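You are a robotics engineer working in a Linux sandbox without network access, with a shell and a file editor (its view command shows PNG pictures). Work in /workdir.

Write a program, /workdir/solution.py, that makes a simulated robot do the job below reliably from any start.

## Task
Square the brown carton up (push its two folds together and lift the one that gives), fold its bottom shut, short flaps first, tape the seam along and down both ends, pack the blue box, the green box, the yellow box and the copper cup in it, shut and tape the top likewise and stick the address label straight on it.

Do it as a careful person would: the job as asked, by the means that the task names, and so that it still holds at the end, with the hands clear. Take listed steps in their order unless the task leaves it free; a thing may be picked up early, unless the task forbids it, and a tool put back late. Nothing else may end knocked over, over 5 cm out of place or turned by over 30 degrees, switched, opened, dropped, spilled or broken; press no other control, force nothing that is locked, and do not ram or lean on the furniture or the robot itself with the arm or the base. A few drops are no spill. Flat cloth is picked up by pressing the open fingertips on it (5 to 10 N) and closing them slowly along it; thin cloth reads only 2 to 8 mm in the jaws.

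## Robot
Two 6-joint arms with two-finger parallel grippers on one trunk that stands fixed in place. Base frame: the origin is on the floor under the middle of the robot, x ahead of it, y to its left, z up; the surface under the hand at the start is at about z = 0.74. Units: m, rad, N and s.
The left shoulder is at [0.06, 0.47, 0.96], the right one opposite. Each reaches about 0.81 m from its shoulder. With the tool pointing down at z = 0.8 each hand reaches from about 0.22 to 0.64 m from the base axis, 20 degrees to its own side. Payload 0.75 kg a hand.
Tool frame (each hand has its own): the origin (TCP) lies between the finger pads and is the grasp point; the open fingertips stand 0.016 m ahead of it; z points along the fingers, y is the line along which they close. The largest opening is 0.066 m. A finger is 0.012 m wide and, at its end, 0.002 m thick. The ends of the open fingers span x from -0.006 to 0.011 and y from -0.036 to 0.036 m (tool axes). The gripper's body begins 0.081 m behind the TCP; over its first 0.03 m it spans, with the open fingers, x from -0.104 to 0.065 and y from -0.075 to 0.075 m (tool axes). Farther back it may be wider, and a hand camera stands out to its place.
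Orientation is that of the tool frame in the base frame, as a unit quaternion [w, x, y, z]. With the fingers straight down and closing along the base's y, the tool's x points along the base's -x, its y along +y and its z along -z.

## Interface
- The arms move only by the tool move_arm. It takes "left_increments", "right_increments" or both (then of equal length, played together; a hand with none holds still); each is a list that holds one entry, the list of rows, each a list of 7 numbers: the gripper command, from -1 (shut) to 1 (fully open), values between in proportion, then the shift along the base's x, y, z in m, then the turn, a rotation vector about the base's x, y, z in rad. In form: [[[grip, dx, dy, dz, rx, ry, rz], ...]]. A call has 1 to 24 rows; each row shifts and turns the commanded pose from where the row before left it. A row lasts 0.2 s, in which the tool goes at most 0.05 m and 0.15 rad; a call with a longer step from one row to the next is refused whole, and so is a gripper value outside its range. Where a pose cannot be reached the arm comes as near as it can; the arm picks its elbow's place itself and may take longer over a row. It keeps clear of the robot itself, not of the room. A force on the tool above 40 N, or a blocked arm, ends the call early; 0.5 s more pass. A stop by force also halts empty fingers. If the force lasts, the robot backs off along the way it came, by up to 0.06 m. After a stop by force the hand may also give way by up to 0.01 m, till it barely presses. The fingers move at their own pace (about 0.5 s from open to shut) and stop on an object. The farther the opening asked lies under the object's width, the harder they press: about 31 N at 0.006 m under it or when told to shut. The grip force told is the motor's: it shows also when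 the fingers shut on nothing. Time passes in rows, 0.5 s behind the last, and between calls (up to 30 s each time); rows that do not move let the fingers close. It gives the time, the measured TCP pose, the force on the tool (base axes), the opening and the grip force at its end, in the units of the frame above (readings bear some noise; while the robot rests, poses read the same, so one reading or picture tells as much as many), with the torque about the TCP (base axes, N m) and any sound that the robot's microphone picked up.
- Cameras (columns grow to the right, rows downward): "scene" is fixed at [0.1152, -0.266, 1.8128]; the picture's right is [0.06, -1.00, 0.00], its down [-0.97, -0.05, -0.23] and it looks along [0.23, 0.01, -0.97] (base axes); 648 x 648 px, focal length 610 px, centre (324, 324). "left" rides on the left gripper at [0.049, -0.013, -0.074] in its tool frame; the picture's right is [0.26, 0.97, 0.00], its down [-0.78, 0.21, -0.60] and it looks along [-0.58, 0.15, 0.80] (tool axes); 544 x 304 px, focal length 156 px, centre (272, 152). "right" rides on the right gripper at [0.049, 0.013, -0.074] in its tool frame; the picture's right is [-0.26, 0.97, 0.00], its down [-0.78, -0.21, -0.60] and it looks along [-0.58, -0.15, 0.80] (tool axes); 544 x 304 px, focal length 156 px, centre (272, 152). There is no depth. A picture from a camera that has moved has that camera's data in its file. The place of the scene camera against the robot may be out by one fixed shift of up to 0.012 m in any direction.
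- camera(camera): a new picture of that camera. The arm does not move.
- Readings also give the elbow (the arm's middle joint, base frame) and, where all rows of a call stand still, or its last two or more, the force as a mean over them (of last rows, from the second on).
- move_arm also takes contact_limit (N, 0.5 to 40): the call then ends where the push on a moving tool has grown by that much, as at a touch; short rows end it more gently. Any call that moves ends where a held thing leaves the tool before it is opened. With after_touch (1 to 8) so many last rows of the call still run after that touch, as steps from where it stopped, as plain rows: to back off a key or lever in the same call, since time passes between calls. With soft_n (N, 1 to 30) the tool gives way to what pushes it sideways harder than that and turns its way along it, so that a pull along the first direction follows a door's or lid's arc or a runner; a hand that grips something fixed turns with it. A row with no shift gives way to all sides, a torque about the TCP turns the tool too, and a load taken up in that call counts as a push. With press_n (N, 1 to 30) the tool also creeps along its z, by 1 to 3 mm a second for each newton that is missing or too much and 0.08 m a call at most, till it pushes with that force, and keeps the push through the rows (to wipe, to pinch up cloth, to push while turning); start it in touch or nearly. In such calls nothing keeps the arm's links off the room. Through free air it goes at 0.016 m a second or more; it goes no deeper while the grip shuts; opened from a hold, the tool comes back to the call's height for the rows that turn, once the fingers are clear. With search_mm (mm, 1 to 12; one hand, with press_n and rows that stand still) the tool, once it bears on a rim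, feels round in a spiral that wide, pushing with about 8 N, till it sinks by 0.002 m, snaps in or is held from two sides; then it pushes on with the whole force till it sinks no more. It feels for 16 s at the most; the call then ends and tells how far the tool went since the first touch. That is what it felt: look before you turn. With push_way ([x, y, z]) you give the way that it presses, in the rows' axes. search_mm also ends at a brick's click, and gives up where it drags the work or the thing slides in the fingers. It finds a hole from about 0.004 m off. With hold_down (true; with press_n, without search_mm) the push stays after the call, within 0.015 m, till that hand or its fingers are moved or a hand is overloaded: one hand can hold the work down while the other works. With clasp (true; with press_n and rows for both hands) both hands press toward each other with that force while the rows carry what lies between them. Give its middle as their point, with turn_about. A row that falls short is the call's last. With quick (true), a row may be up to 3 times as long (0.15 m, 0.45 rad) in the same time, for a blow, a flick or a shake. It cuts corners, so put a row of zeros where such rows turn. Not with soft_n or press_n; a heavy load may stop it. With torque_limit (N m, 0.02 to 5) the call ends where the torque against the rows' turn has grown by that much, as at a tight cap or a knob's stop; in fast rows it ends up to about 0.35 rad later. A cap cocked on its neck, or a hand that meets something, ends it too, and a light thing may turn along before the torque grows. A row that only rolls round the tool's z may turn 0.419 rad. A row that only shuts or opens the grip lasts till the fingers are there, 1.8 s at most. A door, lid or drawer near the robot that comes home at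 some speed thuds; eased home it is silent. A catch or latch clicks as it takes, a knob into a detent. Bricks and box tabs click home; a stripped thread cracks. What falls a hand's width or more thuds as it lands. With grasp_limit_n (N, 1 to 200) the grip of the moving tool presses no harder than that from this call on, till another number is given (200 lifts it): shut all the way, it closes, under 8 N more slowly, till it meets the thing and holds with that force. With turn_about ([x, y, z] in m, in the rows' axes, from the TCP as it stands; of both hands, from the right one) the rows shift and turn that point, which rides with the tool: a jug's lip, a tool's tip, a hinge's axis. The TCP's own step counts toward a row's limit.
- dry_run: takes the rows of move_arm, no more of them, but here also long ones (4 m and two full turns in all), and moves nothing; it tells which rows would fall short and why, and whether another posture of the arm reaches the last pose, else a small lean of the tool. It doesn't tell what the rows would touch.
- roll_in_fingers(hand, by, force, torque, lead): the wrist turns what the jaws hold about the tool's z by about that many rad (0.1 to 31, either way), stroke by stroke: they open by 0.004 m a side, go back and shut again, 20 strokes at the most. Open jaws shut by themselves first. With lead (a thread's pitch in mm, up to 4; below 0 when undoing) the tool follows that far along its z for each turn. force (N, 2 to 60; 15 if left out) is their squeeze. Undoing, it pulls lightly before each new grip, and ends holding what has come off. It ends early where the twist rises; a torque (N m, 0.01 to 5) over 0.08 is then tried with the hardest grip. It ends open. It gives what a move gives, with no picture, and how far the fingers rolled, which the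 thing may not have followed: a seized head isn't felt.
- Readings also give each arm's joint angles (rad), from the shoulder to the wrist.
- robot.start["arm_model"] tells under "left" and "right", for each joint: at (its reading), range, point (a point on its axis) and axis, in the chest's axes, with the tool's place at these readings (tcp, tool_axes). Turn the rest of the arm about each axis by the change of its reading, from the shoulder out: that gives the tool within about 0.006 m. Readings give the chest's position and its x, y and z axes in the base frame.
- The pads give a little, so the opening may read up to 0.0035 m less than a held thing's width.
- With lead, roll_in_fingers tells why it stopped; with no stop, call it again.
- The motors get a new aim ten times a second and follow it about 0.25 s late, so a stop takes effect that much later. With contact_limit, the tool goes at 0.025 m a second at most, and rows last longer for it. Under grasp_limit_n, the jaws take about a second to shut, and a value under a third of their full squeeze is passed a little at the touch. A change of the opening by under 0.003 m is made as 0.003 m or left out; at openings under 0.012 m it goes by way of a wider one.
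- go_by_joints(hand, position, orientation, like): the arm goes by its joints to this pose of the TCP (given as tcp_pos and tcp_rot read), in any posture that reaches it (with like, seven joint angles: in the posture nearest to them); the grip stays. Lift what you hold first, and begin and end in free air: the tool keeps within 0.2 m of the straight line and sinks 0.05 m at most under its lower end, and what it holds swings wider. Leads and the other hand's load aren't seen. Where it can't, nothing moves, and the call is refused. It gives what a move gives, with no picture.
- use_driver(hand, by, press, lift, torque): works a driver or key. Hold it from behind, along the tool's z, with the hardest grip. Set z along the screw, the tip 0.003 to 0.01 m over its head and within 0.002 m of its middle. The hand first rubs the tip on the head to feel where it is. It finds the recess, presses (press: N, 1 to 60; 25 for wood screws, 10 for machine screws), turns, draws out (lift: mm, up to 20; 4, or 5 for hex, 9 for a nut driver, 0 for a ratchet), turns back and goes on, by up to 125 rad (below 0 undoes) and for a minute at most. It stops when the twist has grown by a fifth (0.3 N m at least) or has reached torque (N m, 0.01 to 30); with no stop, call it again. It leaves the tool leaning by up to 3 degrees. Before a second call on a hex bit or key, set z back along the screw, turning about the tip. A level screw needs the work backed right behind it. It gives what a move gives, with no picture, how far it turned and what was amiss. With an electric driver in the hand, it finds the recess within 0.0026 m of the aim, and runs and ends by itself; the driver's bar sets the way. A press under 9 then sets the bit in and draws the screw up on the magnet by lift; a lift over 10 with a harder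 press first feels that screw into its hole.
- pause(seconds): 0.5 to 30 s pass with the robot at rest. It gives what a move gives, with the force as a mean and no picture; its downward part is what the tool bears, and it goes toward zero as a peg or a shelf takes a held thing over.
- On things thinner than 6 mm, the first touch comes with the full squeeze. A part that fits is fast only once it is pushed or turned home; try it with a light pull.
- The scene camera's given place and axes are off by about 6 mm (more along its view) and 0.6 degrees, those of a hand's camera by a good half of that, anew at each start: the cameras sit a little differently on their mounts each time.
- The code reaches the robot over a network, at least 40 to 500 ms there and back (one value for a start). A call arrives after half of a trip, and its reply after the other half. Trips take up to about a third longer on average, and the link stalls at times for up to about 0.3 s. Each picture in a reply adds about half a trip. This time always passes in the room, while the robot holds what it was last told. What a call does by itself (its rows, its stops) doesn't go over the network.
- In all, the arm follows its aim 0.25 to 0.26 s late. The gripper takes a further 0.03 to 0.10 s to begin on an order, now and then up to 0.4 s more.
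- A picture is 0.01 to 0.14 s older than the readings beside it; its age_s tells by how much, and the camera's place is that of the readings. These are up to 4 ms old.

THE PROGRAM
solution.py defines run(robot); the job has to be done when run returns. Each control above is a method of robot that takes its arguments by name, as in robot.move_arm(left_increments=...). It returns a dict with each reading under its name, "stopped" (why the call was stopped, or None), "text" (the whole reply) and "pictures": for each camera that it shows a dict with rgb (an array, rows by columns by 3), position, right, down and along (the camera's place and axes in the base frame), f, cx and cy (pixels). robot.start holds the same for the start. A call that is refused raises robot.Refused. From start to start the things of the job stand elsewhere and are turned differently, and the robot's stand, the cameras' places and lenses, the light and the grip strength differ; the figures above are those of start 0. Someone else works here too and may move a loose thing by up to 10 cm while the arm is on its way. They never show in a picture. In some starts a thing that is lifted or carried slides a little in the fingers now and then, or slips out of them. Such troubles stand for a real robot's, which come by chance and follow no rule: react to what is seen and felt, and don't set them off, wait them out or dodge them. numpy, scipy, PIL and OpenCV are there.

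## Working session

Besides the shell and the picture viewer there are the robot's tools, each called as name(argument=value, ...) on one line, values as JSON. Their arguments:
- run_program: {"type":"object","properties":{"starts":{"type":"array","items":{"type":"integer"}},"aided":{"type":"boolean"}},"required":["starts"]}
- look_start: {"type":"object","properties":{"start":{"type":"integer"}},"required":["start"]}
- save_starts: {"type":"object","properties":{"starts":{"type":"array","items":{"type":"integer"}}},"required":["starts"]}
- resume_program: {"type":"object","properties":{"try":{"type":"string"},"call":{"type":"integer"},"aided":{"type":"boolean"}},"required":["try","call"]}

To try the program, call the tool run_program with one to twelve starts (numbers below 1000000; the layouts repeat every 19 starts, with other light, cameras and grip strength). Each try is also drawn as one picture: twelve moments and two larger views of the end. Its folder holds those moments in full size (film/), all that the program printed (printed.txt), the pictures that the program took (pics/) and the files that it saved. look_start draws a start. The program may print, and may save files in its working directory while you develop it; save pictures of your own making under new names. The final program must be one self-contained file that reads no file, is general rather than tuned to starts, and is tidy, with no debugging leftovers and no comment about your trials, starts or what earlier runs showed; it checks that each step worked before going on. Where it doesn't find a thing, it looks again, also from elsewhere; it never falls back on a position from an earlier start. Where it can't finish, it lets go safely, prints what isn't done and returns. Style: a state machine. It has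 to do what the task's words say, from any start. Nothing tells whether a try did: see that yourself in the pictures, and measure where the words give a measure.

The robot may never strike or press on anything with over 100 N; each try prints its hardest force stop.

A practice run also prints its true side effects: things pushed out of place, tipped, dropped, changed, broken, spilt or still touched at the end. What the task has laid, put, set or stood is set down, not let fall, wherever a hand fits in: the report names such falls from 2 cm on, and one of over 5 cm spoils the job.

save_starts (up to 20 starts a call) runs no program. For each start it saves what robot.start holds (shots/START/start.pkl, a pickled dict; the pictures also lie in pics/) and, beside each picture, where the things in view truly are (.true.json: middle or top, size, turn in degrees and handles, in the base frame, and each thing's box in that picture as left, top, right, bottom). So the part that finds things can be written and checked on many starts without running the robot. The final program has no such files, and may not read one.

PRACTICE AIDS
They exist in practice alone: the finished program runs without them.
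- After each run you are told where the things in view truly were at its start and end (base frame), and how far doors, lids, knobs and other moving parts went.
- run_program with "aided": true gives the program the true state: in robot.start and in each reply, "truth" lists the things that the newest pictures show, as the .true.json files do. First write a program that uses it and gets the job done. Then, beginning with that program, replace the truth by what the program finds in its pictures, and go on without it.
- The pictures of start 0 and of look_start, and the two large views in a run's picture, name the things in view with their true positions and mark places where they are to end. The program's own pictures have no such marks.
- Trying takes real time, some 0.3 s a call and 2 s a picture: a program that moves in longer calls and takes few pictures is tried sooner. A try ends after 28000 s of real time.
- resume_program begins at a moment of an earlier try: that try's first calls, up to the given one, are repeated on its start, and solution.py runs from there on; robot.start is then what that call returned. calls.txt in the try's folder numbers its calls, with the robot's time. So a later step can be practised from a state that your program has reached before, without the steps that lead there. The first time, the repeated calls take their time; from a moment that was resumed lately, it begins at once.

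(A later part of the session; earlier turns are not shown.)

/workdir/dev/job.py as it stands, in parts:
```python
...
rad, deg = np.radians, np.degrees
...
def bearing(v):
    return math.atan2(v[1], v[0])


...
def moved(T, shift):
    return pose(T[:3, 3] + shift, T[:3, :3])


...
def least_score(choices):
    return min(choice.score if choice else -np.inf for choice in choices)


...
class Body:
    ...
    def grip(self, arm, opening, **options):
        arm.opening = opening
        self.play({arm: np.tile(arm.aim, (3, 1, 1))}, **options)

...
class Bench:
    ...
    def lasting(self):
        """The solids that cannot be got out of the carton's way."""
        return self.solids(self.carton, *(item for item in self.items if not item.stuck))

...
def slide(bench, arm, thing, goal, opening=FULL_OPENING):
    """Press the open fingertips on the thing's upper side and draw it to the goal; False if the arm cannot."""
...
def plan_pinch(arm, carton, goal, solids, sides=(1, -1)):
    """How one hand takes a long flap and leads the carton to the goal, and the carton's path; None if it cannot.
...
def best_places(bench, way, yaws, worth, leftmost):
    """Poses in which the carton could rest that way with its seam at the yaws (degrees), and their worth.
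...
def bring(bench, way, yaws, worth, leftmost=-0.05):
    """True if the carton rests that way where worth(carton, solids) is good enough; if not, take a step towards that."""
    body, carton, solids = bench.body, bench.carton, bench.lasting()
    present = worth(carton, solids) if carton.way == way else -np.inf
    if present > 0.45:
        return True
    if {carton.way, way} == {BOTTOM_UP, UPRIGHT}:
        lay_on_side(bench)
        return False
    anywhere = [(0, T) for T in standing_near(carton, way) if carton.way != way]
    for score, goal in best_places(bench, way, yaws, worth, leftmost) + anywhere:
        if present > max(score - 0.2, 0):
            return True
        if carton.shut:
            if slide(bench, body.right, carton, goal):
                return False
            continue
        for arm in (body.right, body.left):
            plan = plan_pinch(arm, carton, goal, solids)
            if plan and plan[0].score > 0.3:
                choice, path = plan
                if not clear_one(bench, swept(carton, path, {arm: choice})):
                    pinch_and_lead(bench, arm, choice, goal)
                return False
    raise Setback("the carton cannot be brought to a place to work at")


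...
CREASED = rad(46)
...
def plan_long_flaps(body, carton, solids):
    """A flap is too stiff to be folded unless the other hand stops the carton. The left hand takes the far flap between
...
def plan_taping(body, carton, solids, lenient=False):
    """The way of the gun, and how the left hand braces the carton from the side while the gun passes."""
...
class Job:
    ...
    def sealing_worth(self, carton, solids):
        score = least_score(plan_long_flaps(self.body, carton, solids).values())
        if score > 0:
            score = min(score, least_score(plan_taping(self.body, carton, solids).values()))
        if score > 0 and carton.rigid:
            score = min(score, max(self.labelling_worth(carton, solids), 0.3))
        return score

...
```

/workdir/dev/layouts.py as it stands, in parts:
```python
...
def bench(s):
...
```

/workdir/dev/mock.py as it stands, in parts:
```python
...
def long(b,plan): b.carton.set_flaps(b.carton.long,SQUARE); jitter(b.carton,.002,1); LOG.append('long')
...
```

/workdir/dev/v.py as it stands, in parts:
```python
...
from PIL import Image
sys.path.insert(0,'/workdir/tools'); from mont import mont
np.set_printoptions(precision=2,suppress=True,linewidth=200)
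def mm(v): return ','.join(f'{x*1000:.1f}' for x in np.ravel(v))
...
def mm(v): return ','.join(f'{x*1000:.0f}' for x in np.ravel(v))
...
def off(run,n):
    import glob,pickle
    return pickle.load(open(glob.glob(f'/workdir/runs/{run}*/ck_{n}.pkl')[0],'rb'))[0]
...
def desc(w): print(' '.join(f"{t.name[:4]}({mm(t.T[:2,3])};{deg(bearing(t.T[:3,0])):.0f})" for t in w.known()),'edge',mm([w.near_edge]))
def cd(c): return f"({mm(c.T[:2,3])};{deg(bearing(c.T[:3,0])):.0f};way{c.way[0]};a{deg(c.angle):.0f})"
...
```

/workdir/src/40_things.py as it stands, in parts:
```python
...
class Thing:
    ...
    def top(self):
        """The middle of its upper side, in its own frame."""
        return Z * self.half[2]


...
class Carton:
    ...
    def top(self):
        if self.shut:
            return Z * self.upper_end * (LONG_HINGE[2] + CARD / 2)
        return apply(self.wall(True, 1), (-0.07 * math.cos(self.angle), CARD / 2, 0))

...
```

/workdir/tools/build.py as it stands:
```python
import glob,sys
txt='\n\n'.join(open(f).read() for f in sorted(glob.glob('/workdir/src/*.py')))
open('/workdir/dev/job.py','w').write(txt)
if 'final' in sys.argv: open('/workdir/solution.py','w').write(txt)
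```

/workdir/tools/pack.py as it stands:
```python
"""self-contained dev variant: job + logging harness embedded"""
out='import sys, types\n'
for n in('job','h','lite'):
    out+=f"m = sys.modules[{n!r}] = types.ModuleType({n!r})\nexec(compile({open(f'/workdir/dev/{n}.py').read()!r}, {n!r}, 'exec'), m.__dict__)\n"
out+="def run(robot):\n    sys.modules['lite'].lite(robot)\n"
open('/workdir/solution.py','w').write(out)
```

```bash
cd /workdir; cat src/65_taping.py; grep -n "def lasting" -B12 -A12 src/50_bench.py
```

```text
# ---------------------------------------------------------------- taping

GUN_GRIP = pose((-0.092, HANDLE[1], 0.006), axes(-Z, x=X))
GUN_PIVOT = vec(0.003, 0, 0.013)
GUN_NOSE = vec(0.1535, 0, -0.029)
GUN_OPENING, BRACE_OPENING = 0.05, 0.03
# The gun swings nose down between the fingers, by this much when it is right for taping.
GUN_SWING = rad(46)
GUN_BALLS = np.array([(x, HANDLE[1], 0, 0.016) for x in (-0.14, -0.11, -0.08, -0.05)]
                     + [(*ROLL + heading(angle) * 0.026, 0.034) for angle in rad(range(0, 360, 45))]
                     + [(0.11, -0.03, 0, 0.03)] + [(*ROLLER + Z * z, 0.015) for z in (-0.015, 0.015)])
# Places of the roller: along the seam, over it, and how far the gun leans the way it goes.
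WALL_LEAN, END_LEAN, TAB = -25, 72, 0.04
ON_WALL, ON_TOP = HALF_LENGTH + 0.012, CARD / 2 + 0.012
BEFORE_THE_WALL = (ON_WALL + 0.015, 0.05, -10)
UP_THE_WALL = [(ON_WALL, height, WALL_LEAN) for height in (-TAB - 0.008, -0.018, -0.004)]
ONTO_THE_TOP = (ON_WALL + 0.006, 0.035, -22)
ALONG_THE_TOP = [(along, ON_TOP, -5) for along in np.linspace(0.106, -0.094, 8)]
OVER_THE_END = [(-0.11, 0.035, 20), (-ON_WALL - 0.01, 0.028, END_LEAN), (-ON_WALL - 0.01, 0.012, END_LEAN)]
DOWN_THE_WALL = (-ON_WALL, -TAB - 0.015, END_LEAN - 7)
CUT_OFF = [(-ON_WALL - 0.025, -0.035, 45), (-ON_WALL - 0.045, 0.055, 20), (-0.1, 0.08, 0)]
# The roller's push; how far it may stray from its aim; its aims beside the seam, should the tape not take.
ROLLING, OFF_SEAM, ASIDES = 8, 0.008, (0.009, -0.009, 0)


def gun_in_hand(swing):
    return swung(np.linalg.inv(GUN_GRIP), GUN_PIVOT, -Y * swing)


ANY_HOLD = [gun_in_hand(swing) for swing in rad(range(30, 111, 10))]


def gun_balls(hold):
    return np.column_stack([apply(hold, GUN_BALLS[:, :3]), GUN_BALLS[:, 3]])


def roller_pose(frame, hold, along, height, lean):
    """The tool pose that has the roller at a place in the seam's frame."""
    R = turn(-Y * rad(lean)) @ axes(-Y, x=-Z)
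    return frame @ pose(vec(along, 0, height) - R @ ROLLER, R) @ np.linalg.inv(hold)


def plan_gun(arm, gun, solids):
    """How the hand takes the gun by its handle and raises it, its nose on the table till it hangs.
    An overturned gun is taken with the hand the other way round, and raised till it is in line with the fingers."""
    lying, grip = (gun.T @ OVER, GUN_GRIP @ pose(-Z * 0.004, turn(Z * math.pi))) if gun.overturned else (gun.T, GUN_GRIP)
    paths, costs = [], []
    for skew, share, lean in itertools.product(rad([0, 5, -5, 10, -10, 15, -15]), (0, 0.2, 0.4, 0.7), rad([0, 8, 16])):
        T, path = swung(lying, apply(lying, GUN_GRIP[:3, 3]), Z * skew), []
        for rise in rad([0, 5, 15, 30, 45, 60, 75, 90]) / (1 + share) if gun.overturned else rad([0, 5, 15, 30, 44]):
            tool = swung(T @ grip, apply(T, GUN_NOSE), T[:3, 1] * rise)
            path.append(swung(tool, tool[:3, 3], T[:3, 1] * (max(lean - rise / 2, 0) - rise * (1 + share))))
        paths.append([moved(path[0], Z * 0.07), *path, moved(path[-1], Z * (TABLE + 0.323 - path[-1][2, 3]) - T[:3, 0] * 0.02)])
        costs.append(2 * abs(skew) + 0.3 * share + 0.5 * lean)
    return arm.choose(paths, np.array(costs), solids, GUN_OPENING, ways=(False,))


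def plan_taping(body, carton, solids, lenient=False):
    """The way of the gun, and how the left hand braces the carton from the side while the gun passes."""
    frame, hold, paths, costs = carton.seam_frame, gun_in_hand(GUN_SWING), [], []
    path = [roller_pose(frame, hold, *place) for place in (
        BEFORE_THE_WALL, *UP_THE_WALL[::2], ONTO_THE_TOP, *ALONG_THE_TOP, *OVER_THE_END, (-ON_WALL, 0, END_LEAN), (-ON_WALL, -TAB, END_LEAN), *CUT_OFF)]
    taping = body.right.choose([path], 0, solids, 2 * HANDLE_HALF[1], ways=(False,), load=gun_balls(hold))
    if taping is None and not lenient:
        return {body.right: None}
    passing = Solids(box for q in body.right.inverse(np.array(path[8:]), False)[0] for box in body.right.boxes(q, gun_balls(hold)))
    for along, skew, tilt in itertools.product((-0.06, -0.035, -0.01), rad([-45, -55, -65]), rad([55, 68])):
        down = frame @ tips_at(vec(along, 0.06, 0.006), leaning(heading(skew), tilt))
        paths.append([moved(down, Z * 0.04), down])
        costs.append(0.2 * (tilt - rad(55)) + 2 * abs(along + 0.035))
    return {body.right: taping, body.left: body.left.choose(paths, np.array(costs), solids + passing.boxes, BRACE_OPENING)}


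def swing_of(hold):
    return math.atan2(hold[2, 0], hold[0, 0])


def holds_gun(arm):
    return -0.005 < arm.width - 2 * HANDLE_HALF[1] < 0.01


def gun_knob(gun, arm):
    return pose_knob(gun, "T", arm.pose, (0.008, 0.002, 0.008, 0.05, 0.15, 0.05))


def watch_gun(bench, guesses=(), view=None, least=0.25):
    """How the gun sits in the right hand, as its camera shows."""
    arm, gun, fits = bench.body.right, Gun(), []
    if not holds_gun(arm):
        raise Setback("the tape gun is not between the fingers")
    view = view or bench.look(arm)
    for guess in list(guesses) or [bench.gun.hold]:
        gun.T = arm.pose @ guess
        adjust([view], [gun], [gun_knob(gun, arm)], reaches=(16, 8, 4, 3))
        fits.append((view.agreement(gun, [])[0], np.linalg.inv(arm.pose) @ gun.T))
    share, hold = max(fits, key=lambda fit: fit[0])
    if share < least:
        raise Setback("the tape gun is not seen in the hand")
    bench.gun.hold, arm.load = hold, gun_balls(hold)
    return hold


def take_gun(bench):
    body, arm, gun = bench.body, bench.body.right, bench.gun
    bench.approach(arm, gun, lambda: plan_gun(arm, gun, bench.solids(gun)), GUN_OPENING)
    choice = plan_gun(arm, gun, bench.solids(gun))
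    if choice is None:
        raise Setback("the tape gun is out of reach")
    body.reach(arm, choice, GUN_OPENING, bench.solids())
    body.go({arm: moved(choice.poses[1], Z * 0.035)}, fix=2, within=0.002)
    body.go({arm: choice.poses[1]}, pace=0.012, fix=2, within=0.002)
    body.grip(arm, 0)
    if not holds_gun(arm):
        raise Setback("the tape gun is not between the fingers")
    gun.home, gun.T, gun.missed = gun.T if gun.home is None else gun.home, None, False
    arm.load = gun_balls(gun_in_hand(rad(75)))
    body.go({arm: list(choice.poses[2:])}, pace=0.015)
    watch_gun(bench, ANY_HOLD)


def set_swing(bench):
    """Turn the gun between the fingers to the angle for taping: the hand tilts while the carton's near wall holds the nose back."""
    body, arm = bench.body, bench.body.right

    def beside_wall(swing, gap, height):
        hold = swung(bench.gun.hold, GUN_PIVOT, Y * (swing_of(bench.gun.hold) - swing))
        return roller_pose(bench.carton.seam_frame @ pose(Y * (GUN_NOSE[2] - HALF_WIDTH - gap)), hold, 0.06, height, 0)

    body.travel(arm, arm.inverse(beside_wall(rad(70), 0.04, 0.04), False)[0], bench.solids(), gently=True)
    swing = swing_of(watch_gun(bench, ANY_HOLD))
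    bench.glance()
    body.go({arm: [beside_wall(swing, 0.03, 0.03), beside_wall(swing, 0.015, -0.025)]}, pace=0.01, spin=0.05, fix=1, within=0.003)
    wanted = GUN_SWING
    for _ in range(3):
        body.go({arm: beside_wall(wanted, 0, -0.025)}, pace=0.006, spin=0.04, fix=1, within=0.003)
        swing = swing_of(watch_gun(bench, ANY_HOLD))
        if swing < GUN_SWING + rad(3):
            break
        wanted -= min(swing - GUN_SWING, rad(6))
    body.go({arm: [beside_wall(swing, 0.02, -0.02), beside_wall(swing, 0.025, 0.05)]}, pace=0.01, spin=0.05)


def lay_gun(bench):
    """Lay the gun back where it was."""
    body, arm, gun = bench.body, bench.body.right, Gun()
    gun.T = bench.gun.home
    choice = plan_gun(arm, gun, bench.solids())
    if choice is None:
        raise Setback("the tape gun's place is out of reach")
    body.travel(arm, choice.joints[-1], bench.solids(), gently=True)
    for _ in range(4):
        nose = (arm.pose @ watch_gun(bench, ANY_HOLD, least=0))[:3, 0]
        steep = math.atan2(-nose[2], nose @ gun.T[:3, 0])
        if steep < rad(78):
            break
        body.go({arm: swung(arm.aim, arm.tip, gun.T[:3, 1] * (rad(72) - steep))}, spin=0.04)
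    for T in choice.poses[-2:0:-1]:
        body.move({arm: T}, pace=0.012, fix=1, within=0.004)
    bench.gun.T, arm.load = gun.T, NO_LOAD
    body.grip(arm, GUN_OPENING)
    body.go({arm: choice.poses[0]}, fix=1, within=0.005)


def tape_shows(view, carton, line):
    """For the points of a line in the seam's frame, whether the stronger colour of the tape is seen there."""
    points = line + np.array([-0.055, -0.008, 0.008, 0.055])[:, None, None] * Y
    colour = sample(view.hsv[..., 1], view.project(apply(carton.seam_frame, points)))
    return colour[1:3].mean(0) > np.median(colour[[0, 3]]) + 0.06


def seam_is_taped(view, carton):
    return carton.shut and tape_shows(view, carton, np.linspace((-0.104, 0, 0), (0.104, 0, 0), 27)).mean() > 0.9


def tab_length(bench, arm):
    """How far the tape reaches down the end wall that is on the side of this arm."""
    frame, end = bench.carton.seam_frame, X * arm.sign
    view = bench.peek(arm, apply(frame, end * HALF_LENGTH - Z * 0.03), frame[:3, :3] @ end)
    bench.park(arm)
    depths = np.arange(0.008, 0.06, 0.002)
    shows = tape_shows(view, bench.carton, end * HALF_LENGTH - depths[:, None] * Z)
    return depths[0] + 0.002 * np.count_nonzero(np.cumsum(~shows) < 3)


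class Strip:
    """One strip of tape, up one end wall, along the seam and down the other, laid while the left hand holds the flaps.
    The tape sticks where the roller presses on the seam, which is heard as a rip; between two such places it may span 5 cm."""

    def __init__(self, bench):
        self.bench, self.body, self.arm = bench, bench.body, bench.body.right
        self.frame = self.stray = self.height = None
        self.asides, self.aside = itertools.cycle(ASIDES), 0.0
        self.twist, self.misses = rad(9), 0

    def look(self):
        """Find the carton and the gun anew, in the same views: both give way under the roller's push."""
        bench, arm, gun = self.bench, self.arm, Gun()
        views = [bench.look(), bench.look(self.body.left), bench.look(arm)]
        gun.T = arm.pose @ watch_gun(bench, view=views[-1])
        knobs = [pose_knob(view, "error", pose(), [0.002] * 3 + [0.01] * 3) for view in views[1:]]
        adjust(views, [gun, bench.carton], knobs + [gun_knob(gun, arm), table_knob(bench.carton), *bench.carton_knobs()], reaches=(10, 6, 4, 3))
        self.frame, bench.gun.hold = bench.carton.seam_frame, np.linalg.inv(arm.pose) @ gun.T
        _, self.stray, self.height = apply(np.linalg.inv(self.frame) @ gun.T, ROLLER) - Y * self.aside

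    def at(self, place, shift=np.zeros(3)):
        return moved(roller_pose(self.frame @ pose(Y * self.aside), self.bench.gun.hold, *place), shift)

    def rips(self):
        heard, self.body.heard = self.body.heard, []
        if "snap" in heard:
            raise Setback("the tape has parted")
        return heard.count("rip")

    def try_aside(self):
        self.aside, self.misses = next(self.asides), self.misses + 1
        if self.misses > 2 * len(ASIDES):
            raise Setback("the tape does not take")

    def press(self, way, goals, wait):
        if not self.body.press(self.arm, way, ROLLING, goals, wait=wait, hold_down=True):
            raise Setback("the tape gun met something")

    def lift(self, way):
        self.body.go({self.arm: moved(self.arm.aim, -way * 0.018)}, pace=0.006, fix=1, within=0.005)
        self.look()

    def land(self, way, place):
        """Set the roller down. If it jumps off the seam as it lands, the next attempt allows for that."""
        shift = -way * 0.008
        for attempts_left in (2, 1, 0):
            self.body.go({self.arm: self.at(place, shift)}, pace=0.005, spin=0.05, fix=2, within=0.002)
            self.press(way, [], 8)
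            self.look()
            if abs(self.stray) < OFF_SEAM or not attempts_left or "snap" in self.body.heard:
                return
            shift = shift - self.frame[:3, 1] * np.clip(self.stray, -0.012, 0.012)
            self.lift(way)

    def roll(self, places):
        """Roll on along the top. Where the tape has not run for two stretches, go back and aim a little aside."""
        here = stuck = 0
        while here + 1 < len(places):
            if here - stuck > 1:
                self.try_aside()
                here, self.stray = stuck, np.inf
            if abs(self.stray) > OFF_SEAM:
                self.lift(-Z)
                self.land(-Z, places[here])
            here += 1
            self.press(-Z, [self.at(places[here])], 2)
            self.look()
            stuck = here if self.rips() else stuck

    def twist_on(self, place, tries):
        """The gun is too springy sideways to be pushed on the wall by a shift; the hand twists it on. True at a rip."""
        T = self.at(place)
        for twist in self.twist + rad(1.5) * np.arange(tries):
            self.body.go({self.arm: swung(T, T[:3, 3], self.frame[:3, 1] * min(twist, rad(20)))}, pace=0.004, spin=0.03)
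            self.body.call("pause", seconds=0.5)
            if self.rips():
                self.twist = twist + rad(1.5)
                return True
        return False

    def stick_on_wall(self, place):
        while True:
            self.body.go({self.arm: self.at(place, self.frame[:3, 0] * 0.012)}, pace=0.008, spin=0.05, fix=1, within=0.003)
            self.look()
            self.body.go({self.arm: self.at(place, self.frame[:3, 0] * 0.006)}, pace=0.005, fix=2, within=0.002)
            if self.twist_on(place, 7):
                return
            self.try_aside()

    def up_the_wall(self):
        """Should the roller run off the seam on its way up, it is set on again part way."""
        body, arm, (foot, part_way, edge) = self.body, self.arm, UP_THE_WALL
        self.look()
        body.travel(arm, arm.inverse(self.at(BEFORE_THE_WALL), False)[0], self.bench.solids(), gently=True)
        self.look()
        body.heard = []
        self.stick_on_wall(foot)
        if not self.twist_on(edge, 2):
            self.twist -= rad(3)
            self.stick_on_wall(part_way)
        body.go({arm: self.at(ONTO_THE_TOP)}, pace=0.004, spin=0.04, fix=1, within=0.004)

    def along_the_top(self):
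        body, left = self.body, self.body.left
        self.look()
        self.land(-Z, ALONG_THE_TOP[0])
        self.roll(ALONG_THE_TOP[:4])
        brace = plan_taping(body, self.bench.carton, self.bench.solids(self.bench.carton), lenient=True)[left]
        if brace is None:
            raise Setback("the left hand cannot brace the carton")
        body.go({left: moved(left.aim, Z * 0.05)}, pace=0.01)
        left.opening = BRACE_OPENING
        body.go({left: brace.poses[0]}, fix=1, within=0.003)
        body.go({left: brace.poses[1]}, pace=0.01, fix=2, within=0.002)
        body.press(left, -Z, HOLDING_DOWN, wait=10, hold_down=True)
        self.look()
        self.roll(ALONG_THE_TOP[3:])

    def down_the_wall(self):
        """Pressed on the wall, the roller runs down by itself. If it does not, it has caught on the edge and is set on lower;
        if it does before the tape has taken, it is set on higher."""
        body, arm, way = self.body, self.arm, self.frame[:3, 0]
        body.go({arm: moved(arm.aim, Z * 0.035)}, pace=0.008)
        body.go({arm: [self.at(place) for place in OVER_THE_END[:2]]}, pace=0.006, spin=0.05, fix=1, within=0.003)
        self.look()
        body.go({arm: self.at(OVER_THE_END[2])}, pace=0.006, fix=2, within=0.002)
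        self.rips()
        height = 0
        for _ in range(5):
            self.land(way, (-ON_WALL, height, END_LEAN))
            if "snap" in body.heard:
                return
            if self.height < -0.006 and "rip" in body.heard:
                break
            height += 0.002 if self.height < -0.006 else -0.007
            self.lift(way)
        self.press(way, [self.at(DOWN_THE_WALL)], 2)

    def cut(self):
        """Draw the gun away till the tape parts on its blade."""
        body, arm = self.body, self.arm
        body.go({arm: [self.at(place) for place in CUT_OFF]}, pace=0.006, spin=0.05)
        if "snap" not in body.heard:
            body.move({arm: moved(arm.aim, Z * 0.06)}, pace=0.008)
        body.go({body.left: moved(body.left.aim, Z * 0.05)}, pace=0.01)
28-
29-    @property
30-    def all(self):
31-        return [self.carton, self.feeder, self.gun, *self.items, self.leaflet]
32-
33-    def known(self, *left_out):
34-        return [thing for thing in self.all if thing.T is not None and thing not in left_out]
35-
36-    def solids(self, *left_out):
37-        fixed = [ROBOT_PLATE, ROBOT_POST, *ARM_FEET, (pose(self.eye), np.full(3, 0.05)), *self.unknown]
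38-        return Solids(fixed + [box for thing in self.known(*left_out) for box in thing.boxes()])
39-
40:    def lasting(self):
41-        """The solids that cannot be got out of the carton's way."""
42-        return self.solids(self.carton, *(item for item in self.items if not item.stuck))
43-
44-    def park(self, *arms):
45-        for arm in arms or self.body.arms:
46-            if not arm.parked:
47-                self.body.travel(arm, arm.home + arm.offsets, self.solids())
48-
49-    def look(self, arm=None):
50-        """A view from the scene camera or from that of an arm."""
51-        camera = self.cameras[arm]
52-        picture = self.body.call("camera", camera=camera.name)["pictures"][camera.name]
```

```bash
cd /workdir; grep -n "seen\|SETBACK" runs/181_start218/log.txt | sed -n 18,34p | cut -c1-200; cat > /tmp/t218.py <<'E'
from v import *
j=off('181_start218',685); b=j.bench; c=b.carton; desc(b); print(cd(c), c.shut, deg(c.long[c.upper_end]) if hasattr(c,'long') else '')
S=b.lasting()
t=time.time()
print('present',j.sealing_worth(c,S), least_score(plan_long_flaps(j.body,c,S).values()), {a.side:(p and p.score) for a,p in plan_taping(j.body,c,S).items()})
P=best_places(b,BOTTOM_UP,range(-54,-29,4),j.sealing_worth,-0.05); print(len(P),time.time()-t)
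for s,T in P[:6]:
    print(round(s,2),mm(T[:2,3]),deg(bearing(T[:3,0])),[ (lambda p:p and round(p[0].score,2))(plan_pinch(a,c,T,S)) for a in j.body.arms])
E
tools/py /tmp/t218.py; grep -n "def slide\b" -B22 -A32 src/*.py | cut -d- -f3- | cut -c1-200; grep -n "def shut" -A4 src/40_things.py
```

```text
82:    686 seen C(330,-161) y-43 r0 a91 s90,90,0,0 l53,54,-5,12
83:  SETBACK 686 the carton cannot be brought to a place to work at ['bring']
86:    690 seen C(330,-161) y-43 r0 a91 s90,90,0,0 l53,54,-5,13
87:  SETBACK 690 the carton cannot be brought to a place to work at ['bring']
90:    694 seen C(330,-161) y-43 r0 a91 s90,90,0,0 l53,54,-5,14
91:  SETBACK 694 the carton cannot be brought to a place to work at ['bring']
94:    698 seen C(330,-161) y-43 r0 a91 s90,90,0,0 l53,54,-5,14
95:  SETBACK 698 the carton cannot be brought to a place to work at ['bring']
98:    702 seen C(330,-161) y-43 r0 a91 s90,90,0,0 l53,55,-5,15
99:  SETBACK 702 the carton cannot be brought to a place to work at ['bring']
102:    706 seen C(330,-162) y-43 r0 a91 s90,90,0,0 l53,55,-5,15
103:  SETBACK 706 the carton cannot be brought to a place to work at ['bring']
106:    710 seen C(330,-161) y-43 r0 a91 s90,90,0,0 l53,55,-5,15
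107:  SETBACK 710 the carton cannot be brought to a place to work at ['bring']
110:    714 seen C(330,-161) y-43 r0 a91 s90,90,0,0 l53,54,-5,15
111:  SETBACK 714 the carton cannot be brought to a place to work at ['bring']
114:    718 seen C(330,-161) y-43 r0 a91 s90,90,0,0 l53,54,-5,15
cart(330,-161;-43) labe(569,186;169) tape(371,-507;12) blue(436,350;90) gree(340,326;0) yell(430,227;98) copp(312,212;16) leaf(532,-198;-3) edge 200
    """Carry the item to one of the goals, or else nearer to where both arms can get at it; False if it cannot be moved."""
    def from_handover(T):
        return np.linalg.norm(flat(T[:3, 3] - HANDOVER))

    nearer = (T for T in free_places(bench, item, HANDOVER) if from_handover(T) < from_handover(item.T) - 0.03)
    plan = plan_transfer(bench, item, goals) or plan_transfer(bench, item, nearer)
    if plan:
        arm, grip, choice = plan
        take(bench, arm, item, grip, choice.joints[0, 4] < 0)
        deliver(bench, arm, choice)
    return bool(plan)


def store_one(bench, items, zone):
    """Move one of the items to the side, out of the zone; False if none of them can be moved."""
    return any(transfer(bench, item, free_places(bench, item, STORE, zone)) for item in sorted(items, key=lambda item: -item.T[1, 3]))


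def slide_path(thing, goal):
    return [thing.T, *between(thing.T, goal, steps(thing.T, goal, 0.03, 0.15))]


src/55_items.py:164:def slide(bench, arm, thing, goal, opening=FULL_OPENING):
    """Press the open fingertips on the thing's upper side and draw it to the goal; False if the arm cannot."""
    body, paths, costs = bench.body, [], []
    for azimuth, tilt in itertools.product(rad(np.arange(0, 360, 15)), rad([0, 20, 40, 55])):
        R = leaning(heading(azimuth), tilt)
        grip = np.linalg.inv(thing.T) @ tips_at(apply(thing.T, thing.top) + Z * 0.006 * math.sin(tilt), R)
        if thing is bench.carton or abs(grip[1, 1]) * opening / 2 < thing.half[1] - 0.007:
            path = [T @ grip for T in slide_path(thing, goal)]
            paths.append([moved(path[0], Z * 0.05), *path, moved(path[-1], Z * 0.05)])
            costs.append(0.3 * tilt)
    choice = arm.choose(paths, np.array(costs), bench.solids(thing), opening) if paths else None
    if choice is None:
        return False
    bench.park(body.other(arm))
    body.reach(arm, choice, opening, bench.solids())
    bench.confirm(thing)
    body.go({arm: moved(choice.poses[1], Z * 0.003)}, pace=0.01, fix=2, within=0.0015)
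    body.press(arm, -Z, 9, choice.poses[2:-1], pace=0.008)
    for _ in range(2):
        body.press(arm, -Z, 9, [choice.poses[-2]], wait=1, pace=0.008)
    thing.T = goal
    body.go({arm: moved(arm.aim, Z * (choice.poses[-1] - arm.aim)[2, 3])}, fix=1, within=0.005)
    return True


def taking_score(bench, item, extra=()):
    """How well a hand could take the item, were the carton and the other items out of its way."""
    solids, (grips, _) = bench.solids(bench.carton, *bench.items) + extra, any_grips(item)
    return max(arm.rate(descents(item.T @ grips), solids, open_for(item))[0].max() for arm in bench.body.arms)


def draw_nearer(bench, item):
    """Slide a box that cannot be gripped to where it can; False if there is no such way."""
203:    def shut(self):
204-        return self.least_bend > rad(75)
205-
206-    @property
207-    def way(self):Traceback (most recent call last):
  File "/tmp/t218.py", line 2, in <module>
    j=off('181_start218',685); b=j.bench; c=b.carton; desc(b); print(cd(c), c.shut, deg(c.long[c.upper_end]) if hasattr(c,'long') else '')
                                                                                        ~~~~~~^^^^^^^^^^^^^
KeyError: 1
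```

```bash
cd /workdir; sed -i 's/, deg(c.long\[c.upper_end\]) if hasattr(c,.long.) else ..)/)/' /tmp/t218.py; tools/py /tmp/t218.py; sed -n 120,235p src/40_things.py | grep -n "def shape" -A14; grep -n "def fold_long_flaps" -B30 -A50 src/62_flaps.py | cut -d- -f2- | cut -c1-200
```

```text
cart(330,-161;-43) labe(569,186;169) tape(371,-507;12) blue(436,350;90) gree(340,326;0) yell(430,227;98) copp(312,212;16) leaf(532,-198;-3) edge 200
(330,-161;-43;way0;a91) False
present -inf 0.9581120979521361 {'right': None}
77 9.873285293579102
0.95 340,-220 -42.00000000000001 [None, None]
0.9 360,-220 -42.00000000000001 [None, None]
0.9 340,-220 -46.0 [None, None]
0.83 340,-240 -46.0 [None, None]
0.95 340,-200 -42.00000000000001 [None, None]
0.95 360,-200 -42.00000000000001 [None, None]
             pace=0.006 if i <= DEEPEST else 0.015, spin=0.04, fix=int(i != DEEPEST or not bench.carton.rigid), within=0.0015)
    bench.carton.set_flaps(bench.carton.short, SQUARE)


def far_tip_at(frame, point, R, opening):
    """The tool pose that has the open fingertip on the far side of the seam's frame at a point."""
    return frame @ tips_at(point - R[:, 1] * np.sign(R[1, 1]) * opening / 2, R)


def long_stroke(side, along, angles):
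    """The way of a fingertip round a long flap's hinge."""
    return [vec(along, side * (LONG_HINGE[1] - 0.05 * math.sin(angle) + 0.005 * math.cos(angle)),
                0.05 * math.cos(angle) + 0.003 * math.sin(angle)) for angle in rad(angles)]


def plan_long_flaps(body, carton, solids):
    """A flap is too stiff to be folded unless the other hand stops the carton. The left hand takes the far flap between
    its fingers; the right folds the near flap with one finger, so that the other ends beside the wall; then the left
    folds the far flap and ends astride the seam."""
    frame, tilts = carton.seam_frame, rad([38, 44, 50, 58])
    far = [vec(-0.055, HALF_WIDTH + 0.022, height) for height in (0.115, 0.026)] + [vec(-0.055, HALF_WIDTH + 0.002, 0.024)]
    far += long_stroke(1, -0.055, [15, 35, 55, 70, 80, 90])
    near = long_stroke(-1, -0.033, [-30, -10, 15, 35, 55, 70, 80, 90])
    near = [near[0] + Z * 0.075, *near, near[-1] + vec(0, -0.06, 0.06), near[-1] + vec(0, -0.06, 0.11)]
    far = [[far_tip_at(frame, tip, leaning(heading(rad(-18)), tilt), STRADDLE) for tip in far] for tilt in tilts]
    near = [[far_tip_at(frame, tip, leaning(heading(rad(115)), tilt) @ turn(Z * rad(-60)), FULL_OPENING) for tip in near] for tilt in rad([30, 20])]
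    return {body.left: body.left.choose(far, 0.4 * np.abs(tilts - tilts[1]), solids, STRADDLE),
            body.right: body.right.choose(near, 0, solids, FULL_OPENING)}


63:def fold_long_flaps(bench, plan):
    """Shut the long flaps and leave the left hand on them."""
    body, carton = bench.body, bench.carton
    left, right = body.arms
    far, near = plan[left].poses, plan[right].poses
    body.reach(left, plan[left], STRADDLE, bench.solids())
    if carton.least_bend > CREASED:
        body.go({left: moved(far[-1], Z * 0.06)}, fix=2, within=0.002)
        bench.confirm(carton)
        body.go({left: far[-1]}, pace=0.006, fix=2, within=0.002)
        body.press(left, -Z, HOLDING_DOWN, wait=8, hold_down=True)
    else:
        body.reach(right, plan[right], FULL_OPENING, bench.solids())
        bench.confirm(carton)
        for goals in zip(far[1:3], near[1:3]):
            body.go(dict(zip(body.arms, goals)), pace=0.012, fix=2, within=0.0015)
        for goals in [(far[2], T) for T in near[3:-2]] + [(T, near[-3]) for T in far[3:]]:
            body.go(dict(zip(body.arms, goals)), pace=0.006, fix=2, within=0.002)
        body.press(left, -Z, HOLDING_DOWN, wait=8, hold_down=True)
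        body.go({right: list(near[-2:])})
    carton.set_flaps(carton.long, rad(30))
    bench.park(right)
    bench.fit_flaps()
    if not carton.shut:
        raise Setback("a long flap has sprung up")
```

```bash
cd /workdir; grep -n "CREASED" src/*.py | head -4; python3 - <<'E'
import sys; sys.path.insert(0,'/workdir/tools'); from sub import *
sub('60', """        if carton.shut:
            if slide(""", """        if carton.least_bend > CREASED and carton.way == way:
            if slide(""")
sub('55', '''to the goal; False if the arm cannot."""
    body, paths, costs = bench.body, [], []
''', '''to the goal; False if the arm cannot.
    Flaps that have sprung up are pressed down from astride their seam."""
    body, paths, costs = bench.body, [], []
    sprung = thing is bench.carton and not thing.shut
''', """        if thing is bench.carton or abs(grip[1, 1]) * opening / 2 < thing.half[1] - 0.007:
""", """        across = abs(grip[1, 1])
        if across > 0.9 * sprung if thing is bench.carton else across * opening / 2 < thing.half[1] - 0.007:
""", """            paths.append([moved(path[0], Z * 0.05), *path, moved(path[-1], Z * 0.05)])
""", """            above = Z * (0.08 if sprung else 0.05)
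            paths.append([moved(path[0], above), *path, moved(path[-1], above)])
""")
sub('55', "across > 0.9 * sprung if", "across >= 0.9 * sprung if")
E
grep -n "def least_bend" -A5 src/40_things.py;  grep -n "def top" -A4 src/40_things.py; python3 tools/build.py; cat > /tmp/t218.py <<'E'
from v import *
import job
j=off('181_start218',685); b=j.bench; c=b.carton
class Stop(Exception): pass
def reach(arm,choice,*a): print('reach',arm.side,choice.score,mm(choice.poses[:,:3,3])); raise Stop
b.body.reach=reach; b.park=lambda *a:None
try: bring(b,BOTTOM_UP,range(-54,-29,4),j.sealing_worth)
except Stop: pass
E
tools/py /tmp/t218.py; grep -n "seen\|SETBACK" runs/181_start221/log.txt | tail -22 | cut -c1-170
```

```text
src/62_flaps.py:11:CREASED = rad(46)
src/62_flaps.py:69:    if carton.least_bend > CREASED:
198:    def least_bend(self):
199-        """Of the two upper long flaps."""
200-        return min(self.long[self.upper_end, side] for side in (1, -1))
201-
202-    @property
203-    def shut(self):
63:    def top(self):
64-        """The middle of its upper side, in its own frame."""
65-        return Z * self.half[2]
66-
67-
--
223:    def top(self):
224-        if self.shut:
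225-            return Z * self.upper_end * (LONG_HINGE[2] + CARD / 2)
226-        return apply(self.wall(True, 1), (-0.07 * math.cos(self.angle), CARD / 2, 0))
227-
reach right 1.0 381,-100,962,381,-100,883,385,-129,883,390,-158,883,390,-158,962
199:  SETBACK 1253 a move was stopped ['take_gun', 'go']
204:    1292 seen C(355,-229) y-44 r0 a91 s90,90,0,0 l90,90,-4,-11
206:  SETBACK 1317 the tape gun is not between the fingers ['take_gun']
209:    1339 seen C(355,-229) y-44 r0 a92 s90,90,0,0 l90,90,-4,-11
212:  SETBACK 1363 a move was stopped ['take_gun', 'go']
215:    1391 seen C(358,-226) y-45 r0 a91 s90,90,0,0 l90,90,-4,-10
217:  SETBACK 1416 the tape gun is not between the fingers ['take_gun']
220:    1445 seen C(354,-209) y-45 r0 a91 s90,90,0,0 l90,90,-7,-9
223:  SETBACK 1471 a move was stopped ['take_gun', 'go']
226:    1493 seen C(357,-209) y-45 r0 a90 s90,90,0,0 l90,90,-8,-8
229:  SETBACK 1519 a move was stopped ['take_gun', 'go']
232:    1545 seen C(359,-207) y-45 r0 a90 s90,90,0,0 l90,90,-8,-8
234:  SETBACK 1571 the tape gun is not between the fingers ['take_gun']
237:    1596 seen C(353,-190) y-46 r0 a90 s90,90,0,0 l90,90,-8,-6
240:  SETBACK 1623 a move was stopped ['take_gun', 'go']
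243:    1645 seen C(356,-189) y-46 r0 a90 s90,90,0,0 l90,90,-8,-6
245:  SETBACK 1670 the tape gun is not between the fingers ['take_gun']
248:    1686 seen C(347,-171) y-47 r0 a90 s90,90,0,0 l90,90,-8,-4
251:    1704 seen C(356,-231) y-40 r0 a89 s90,90,0,0 l90,90,-7,-4
253:  SETBACK 1729 the tape gun is not between the fingers ['take_gun']
256:    1745 seen C(355,-232) y-40 r0 a90 s90,90,0,0 l90,90,-8,-3
258:  SETBACK 1780 the tape gun is not between the fingers ['take_gun']
```

```bash
cd /workdir; sed -n 5,13p src/62_flaps.py; python3 - <<'E'
import sys; sys.path.insert(0,'/workdir/tools'); from sub import *
sub('40', """    @property
    def shut(self):
""", """    @property
    def creased(self):
        \"\"\"They stay far enough down to be pressed shut from above.\"\"\"
        return self.least_bend > rad(46)

    @property
    def shut(self):
""", """    def top(self):
        if self.shut:""", """    def top(self):
        if self.creased:""")
sub('60', "if carton.least_bend > CREASED and carton.way == way:", "if carton.shut or carton.creased and carton.way == way:")
sub('55', "sprung = thing is bench.carton and not thing.shut", "sprung = thing is bench.carton and thing.creased and not thing.shut")
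sub('62', "if carton.least_bend > CREASED:", "if carton.creased:")
E
sed -n 120,215p src/40_things.py | grep -n "upper_end" -B2 -A4 | head -50; grep -n "seen\|SETBACK\|Error" runs/181_start221/log.txt | sed -n 12,52p | cut -c1-150
```

```text
SHORT_STROKE = [(-0.035, 0.11, 45), (-0.03, 0.04, 45), (-0.005, 0.048, 45), (0.02, 0.043, 45), (0.03, 0.02, 45),
                (0.031, 0.001, 43), (0.027, -0.014, 36), (0.023, -0.017, 30), (0.02, -0.02, 24), (0.0175, -0.023, 18),
                (0.024, -0.004, 28), (0.012, 0.045, 32), (-0.02, 0.11, 35)]
DEEPEST = 9
STRADDLE, HOLDING_DOWN = 0.053, 15
# Long flaps that lean in by more than this are shut by the left hand alone.
CREASED = rad(46)


79-    def least_bend(self):
80-        """Of the two upper long flaps."""
81:        return min(self.long[self.upper_end, side] for side in (1, -1))
82-
83-    @property
84-    def creased(self):
85-        """They stay far enough down to be pressed shut from above."""
35:    429 seen C(330,-145) y-87 r0 a87 s90,90,0,0 l-5,2,-3,3
38:    454 seen C(350,-226) y-46 r0 a88 s90,90,0,0 l-7,4,-4,6
41:  Error 542 'View' object has no attribute 'error' ['up_the_wall', 'look', 'look', 'pose_knob']
49:AttributeError: 'View' object has no attribute 'error'
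53:    576 seen C(350,-226) y-42 r0 a89 s90,90,0,0 l90,90,-4,3
56:    577 seen C(350,-226) y-42 r0 a89 s90,90,0,0 l90,90,-6,2
59:  Error 622 'View' object has no attribute 'error' ['up_the_wall', 'look', 'look', 'pose_knob']
67:AttributeError: 'View' object has no attribute 'error'
71:    653 seen C(344,-210) y-43 r0 a89 s90,90,0,0 l90,90,-7,-0
74:    654 seen C(344,-210) y-43 r0 a89 s90,90,0,0 l90,90,-7,-1
77:  Error 700 'View' object has no attribute 'error' ['up_the_wall', 'look', 'look', 'pose_knob']
85:AttributeError: 'View' object has no attribute 'error'
89:    731 seen C(340,-191) y-43 r0 a89 s90,90,0,0 l90,90,-7,-2
92:    732 seen C(340,-191) y-43 r0 a89 s90,90,0,0 l90,90,-7,-3
95:  Error 773 'View' object has no attribute 'error' ['up_the_wall', 'look', 'look', 'pose_knob']
103:AttributeError: 'View' object has no attribute 'error'
107:    804 seen C(332,-175) y-44 r0 a89 s90,90,0,0 l90,90,-7,-8
110:    805 seen C(332,-175) y-44 r0 a89 s90,90,0,0 l90,90,-7,-8
113:  Error 848 'View' object has no attribute 'error' ['up_the_wall', 'look', 'look', 'pose_knob']
121:AttributeError: 'View' object has no attribute 'error'
125:    879 seen C(329,-158) y-44 r0 a88 s90,90,0,0 l90,90,-7,-6
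128:    880 seen C(329,-158) y-44 r0 a88 s90,90,0,0 l90,90,-7,-6
131:    899 seen C(358,-231) y-45 r0 a87 s90,90,0,0 l90,90,-7,-11
134:  Error 944 'View' object has no attribute 'error' ['up_the_wall', 'look', 'look', 'pose_knob']
142:AttributeError: 'View' object has no attribute 'error'
146:    975 seen C(359,-231) y-45 r0 a89 s90,90,0,0 l90,90,-5,-11
149:    976 seen C(358,-231) y-45 r0 a89 s90,90,0,0 l90,90,-5,-11
152:  Error 1017 'View' object has no attribute 'error' ['up_the_wall', 'look', 'look', 'pose_knob']
160:AttributeError: 'View' object has no attribute 'error'
164:    1048 seen C(358,-231) y-45 r0 a90 s90,90,0,0 l90,90,-5,-11
167:    1049 seen C(358,-231) y-45 r0 a89 s90,90,0,0 l90,90,-6,-11
170:  Error 1090 'View' object has no attribute 'error' ['up_the_wall', 'look', 'look', 'pose_knob']
178:AttributeError: 'View' object has no attribute 'error'
183:    1119 seen C(358,-231) y-45 r0 a90 s90,90,0,0 l90,90,-6,-11
186:    1120 seen C(358,-232) y-45 r0 a90 s90,90,0,0 l90,90,-4,-11
188:  SETBACK 1139 the tape gun is not where the hand can get at it ['take_gun', 'approach']
191:    1174 seen C(357,-231) y-45 r0 a91 s90,90,0,0 l90,90,-5,-11
193:  SETBACK 1199 the tape gun is not between the fingers ['take_gun']
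196:    1225 seen C(356,-231) y-44 r0 a92 s90,90,0,0 l90,90,-5,-11
199:  SETBACK 1253 a move was stopped ['take_gun', 'go']
204:    1292 seen C(355,-229) y-44 r0 a91 s90,90,0,0 l90,90,-4,-11
```

```bash
cd /workdir; python3 - <<'E'
import sys; sys.path.insert(0,'/workdir/tools'); from sub import *
sub('62', """# Long flaps that lean in by more than this are shut by the left hand alone.
CREASED = rad(46)
""", "")
sub('40', "They stay far enough down to be pressed shut from above.", "The upper long flaps stay far enough down for one hand to press them shut from above.")
E
python3 tools/build.py; tools/py /tmp/t218.py; python3 -m pyflakes dev/job.py 2>&1 | head; sed -n 178,198p runs/181_start221/log.txt | cut -c1-200; ls runs/181_start221/film | tr '\n' ' '; ls runs/181_start221/pics | tail -3; sed -n 1095,1122p runs/181_start221/calls.txt | cut -c1-200
```

```text
reach right 1.0 328,-159,1016,328,-159,936,333,-188,936,338,-217,936,338,-217,1016
python3.13: No module named pyflakes
AttributeError: 'View' object has no attribute 'error'

1099 return_gun
  ! 1107 move_arm stopped in row 5 (right hand): the force on the tool passed its limit at 40 N (the reading []
1115 check_tape
    1119 seen C(358,-231) y-45 r0 a90 s90,90,0,0 l90,90,-6,-11
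   tape 0 scene ...........................
1119 fold_long
    1120 seen C(358,-232) y-45 r0 a90 s90,90,0,0 l90,90,-4,-11
1134 fetch_gun
  SETBACK 1139 the tape gun is not where the hand can get at it ['take_gun', 'approach']
1147 check_flaps
1154 fold_long
    1174 seen C(357,-231) y-45 r0 a91 s90,90,0,0 l90,90,-5,-11
1188 fetch_gun
  SETBACK 1199 the tape gun is not between the fingers ['take_gun']
1207 check_flaps
1214 fold_long
    1225 seen C(356,-231) y-44 r0 a92 s90,90,0,0 l90,90,-5,-11
1241 fetch_gun
  ! 1253 move_arm stopped in row 3 (right hand): the force on the tool passed its limit at 58 N (the reading []
00_0s.png 01_1345s.png 02_1765s.png 03_2117s.png 04_2327s.png 05_2463s.png 06_2564s.png 07_2689s.png 08_2761s.png 09_2823s.png 10_2878s.png 11_2946s.png 991_left.png
992_right.json
992_right.png
1095 1820.8 s move_arm
1096 1822.4 s move_arm
1097 1823.3 s move_arm
1098 1824.7 s move_arm
1099 1825.7 s move_arm
1100 1827.2 s go_by_joints
1101 1828.7 s go_by_joints
1102 1830.2 s go_by_joints
1103 1831.8 s go_by_joints
1104 1837.5 s move_arm
1105 1842.9 s move_arm
1106 1843.2 s camera
1107 1846.1 s move_arm
1108 1849.6 s move_arm
1109 1850.6 s move_arm
1110 1852.5 s move_arm
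1111 1854.3 s move_arm
1112 1855.5 s move_arm
1113 1857.5 s move_arm
1114 1859.1 s move_arm
1115 1860.0 s move_arm
1116 1861.9 s go_by_joints
1117 1863.7 s go_by_joints
1118 1864.0 s camera
1119 1864.7 s camera
1120 1869.1 s camera
1121 1874.9 s move_arm
1122 1876.3 s go_by_joints
```

```bash
cd /workdir; cat > tools/lint.py <<'E'
import ast,builtins,symtable,sys,re
src=open('/workdir/dev/job.py').read(); top=symtable.symtable(src,'job','exec')
defined={s.get_name() for s in top.get_symbols() if s.is_assigned() or s.is_imported() or s.is_namespace()}|set(dir(builtins))
def walk(t):
    for s in t.get_symbols():
        if s.is_global() and s.is_referenced() and s.get_name() not in defined: print('undefined',s.get_name(),t.get_name())
    for c in t.get_children(): walk(c)
walk(top)
tree=ast.parse(src); st=set(); ld=set()
for n in ast.walk(tree):
    if isinstance(n,ast.Attribute): (st if isinstance(n.ctx,ast.Store) else ld).add(n.attr)
    if isinstance(n,ast.FunctionDef): st.add(n.name)
    if isinstance(n,ast.ClassDef):
        for b in n.body:
            if isinstance(b,ast.Assign):
                for x in ast.walk(b):
                    if isinstance(x,ast.Name) and isinstance(x.ctx,ast.Store): st.add(x.id)
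for m in re.findall(r'namedtuple\("\w+", "([^"]*)"',src): st|=set(m.split())
import numpy as np,cv2,math,itertools,contextlib,copy
known=set().union(*(dir(o) for o in(np,np.ndarray,np.linalg,np.random,np.random.Generator,cv2,math,itertools,contextlib,copy,list,dict,str,set)))
print('attrs never set:',sorted(ld-st-known))
print('unused globals:',[n for n in defined-set(dir(builtins)) if len(re.findall(r'\b'+n+r'\b',src))<2])
E
tools/py tools/lint.py; python3 tools/pack.py
```

```text
undefined self top
undefined self top
attrs never set: ['Refused', '_replace', 'as_matrix', 'as_quat', 'as_rotvec', 'equations', 'findall', 'from_matrix', 'from_quat', 'from_rotvec', 'neighbors', 'points', 'simplices', 'start']
unused globals: []
```

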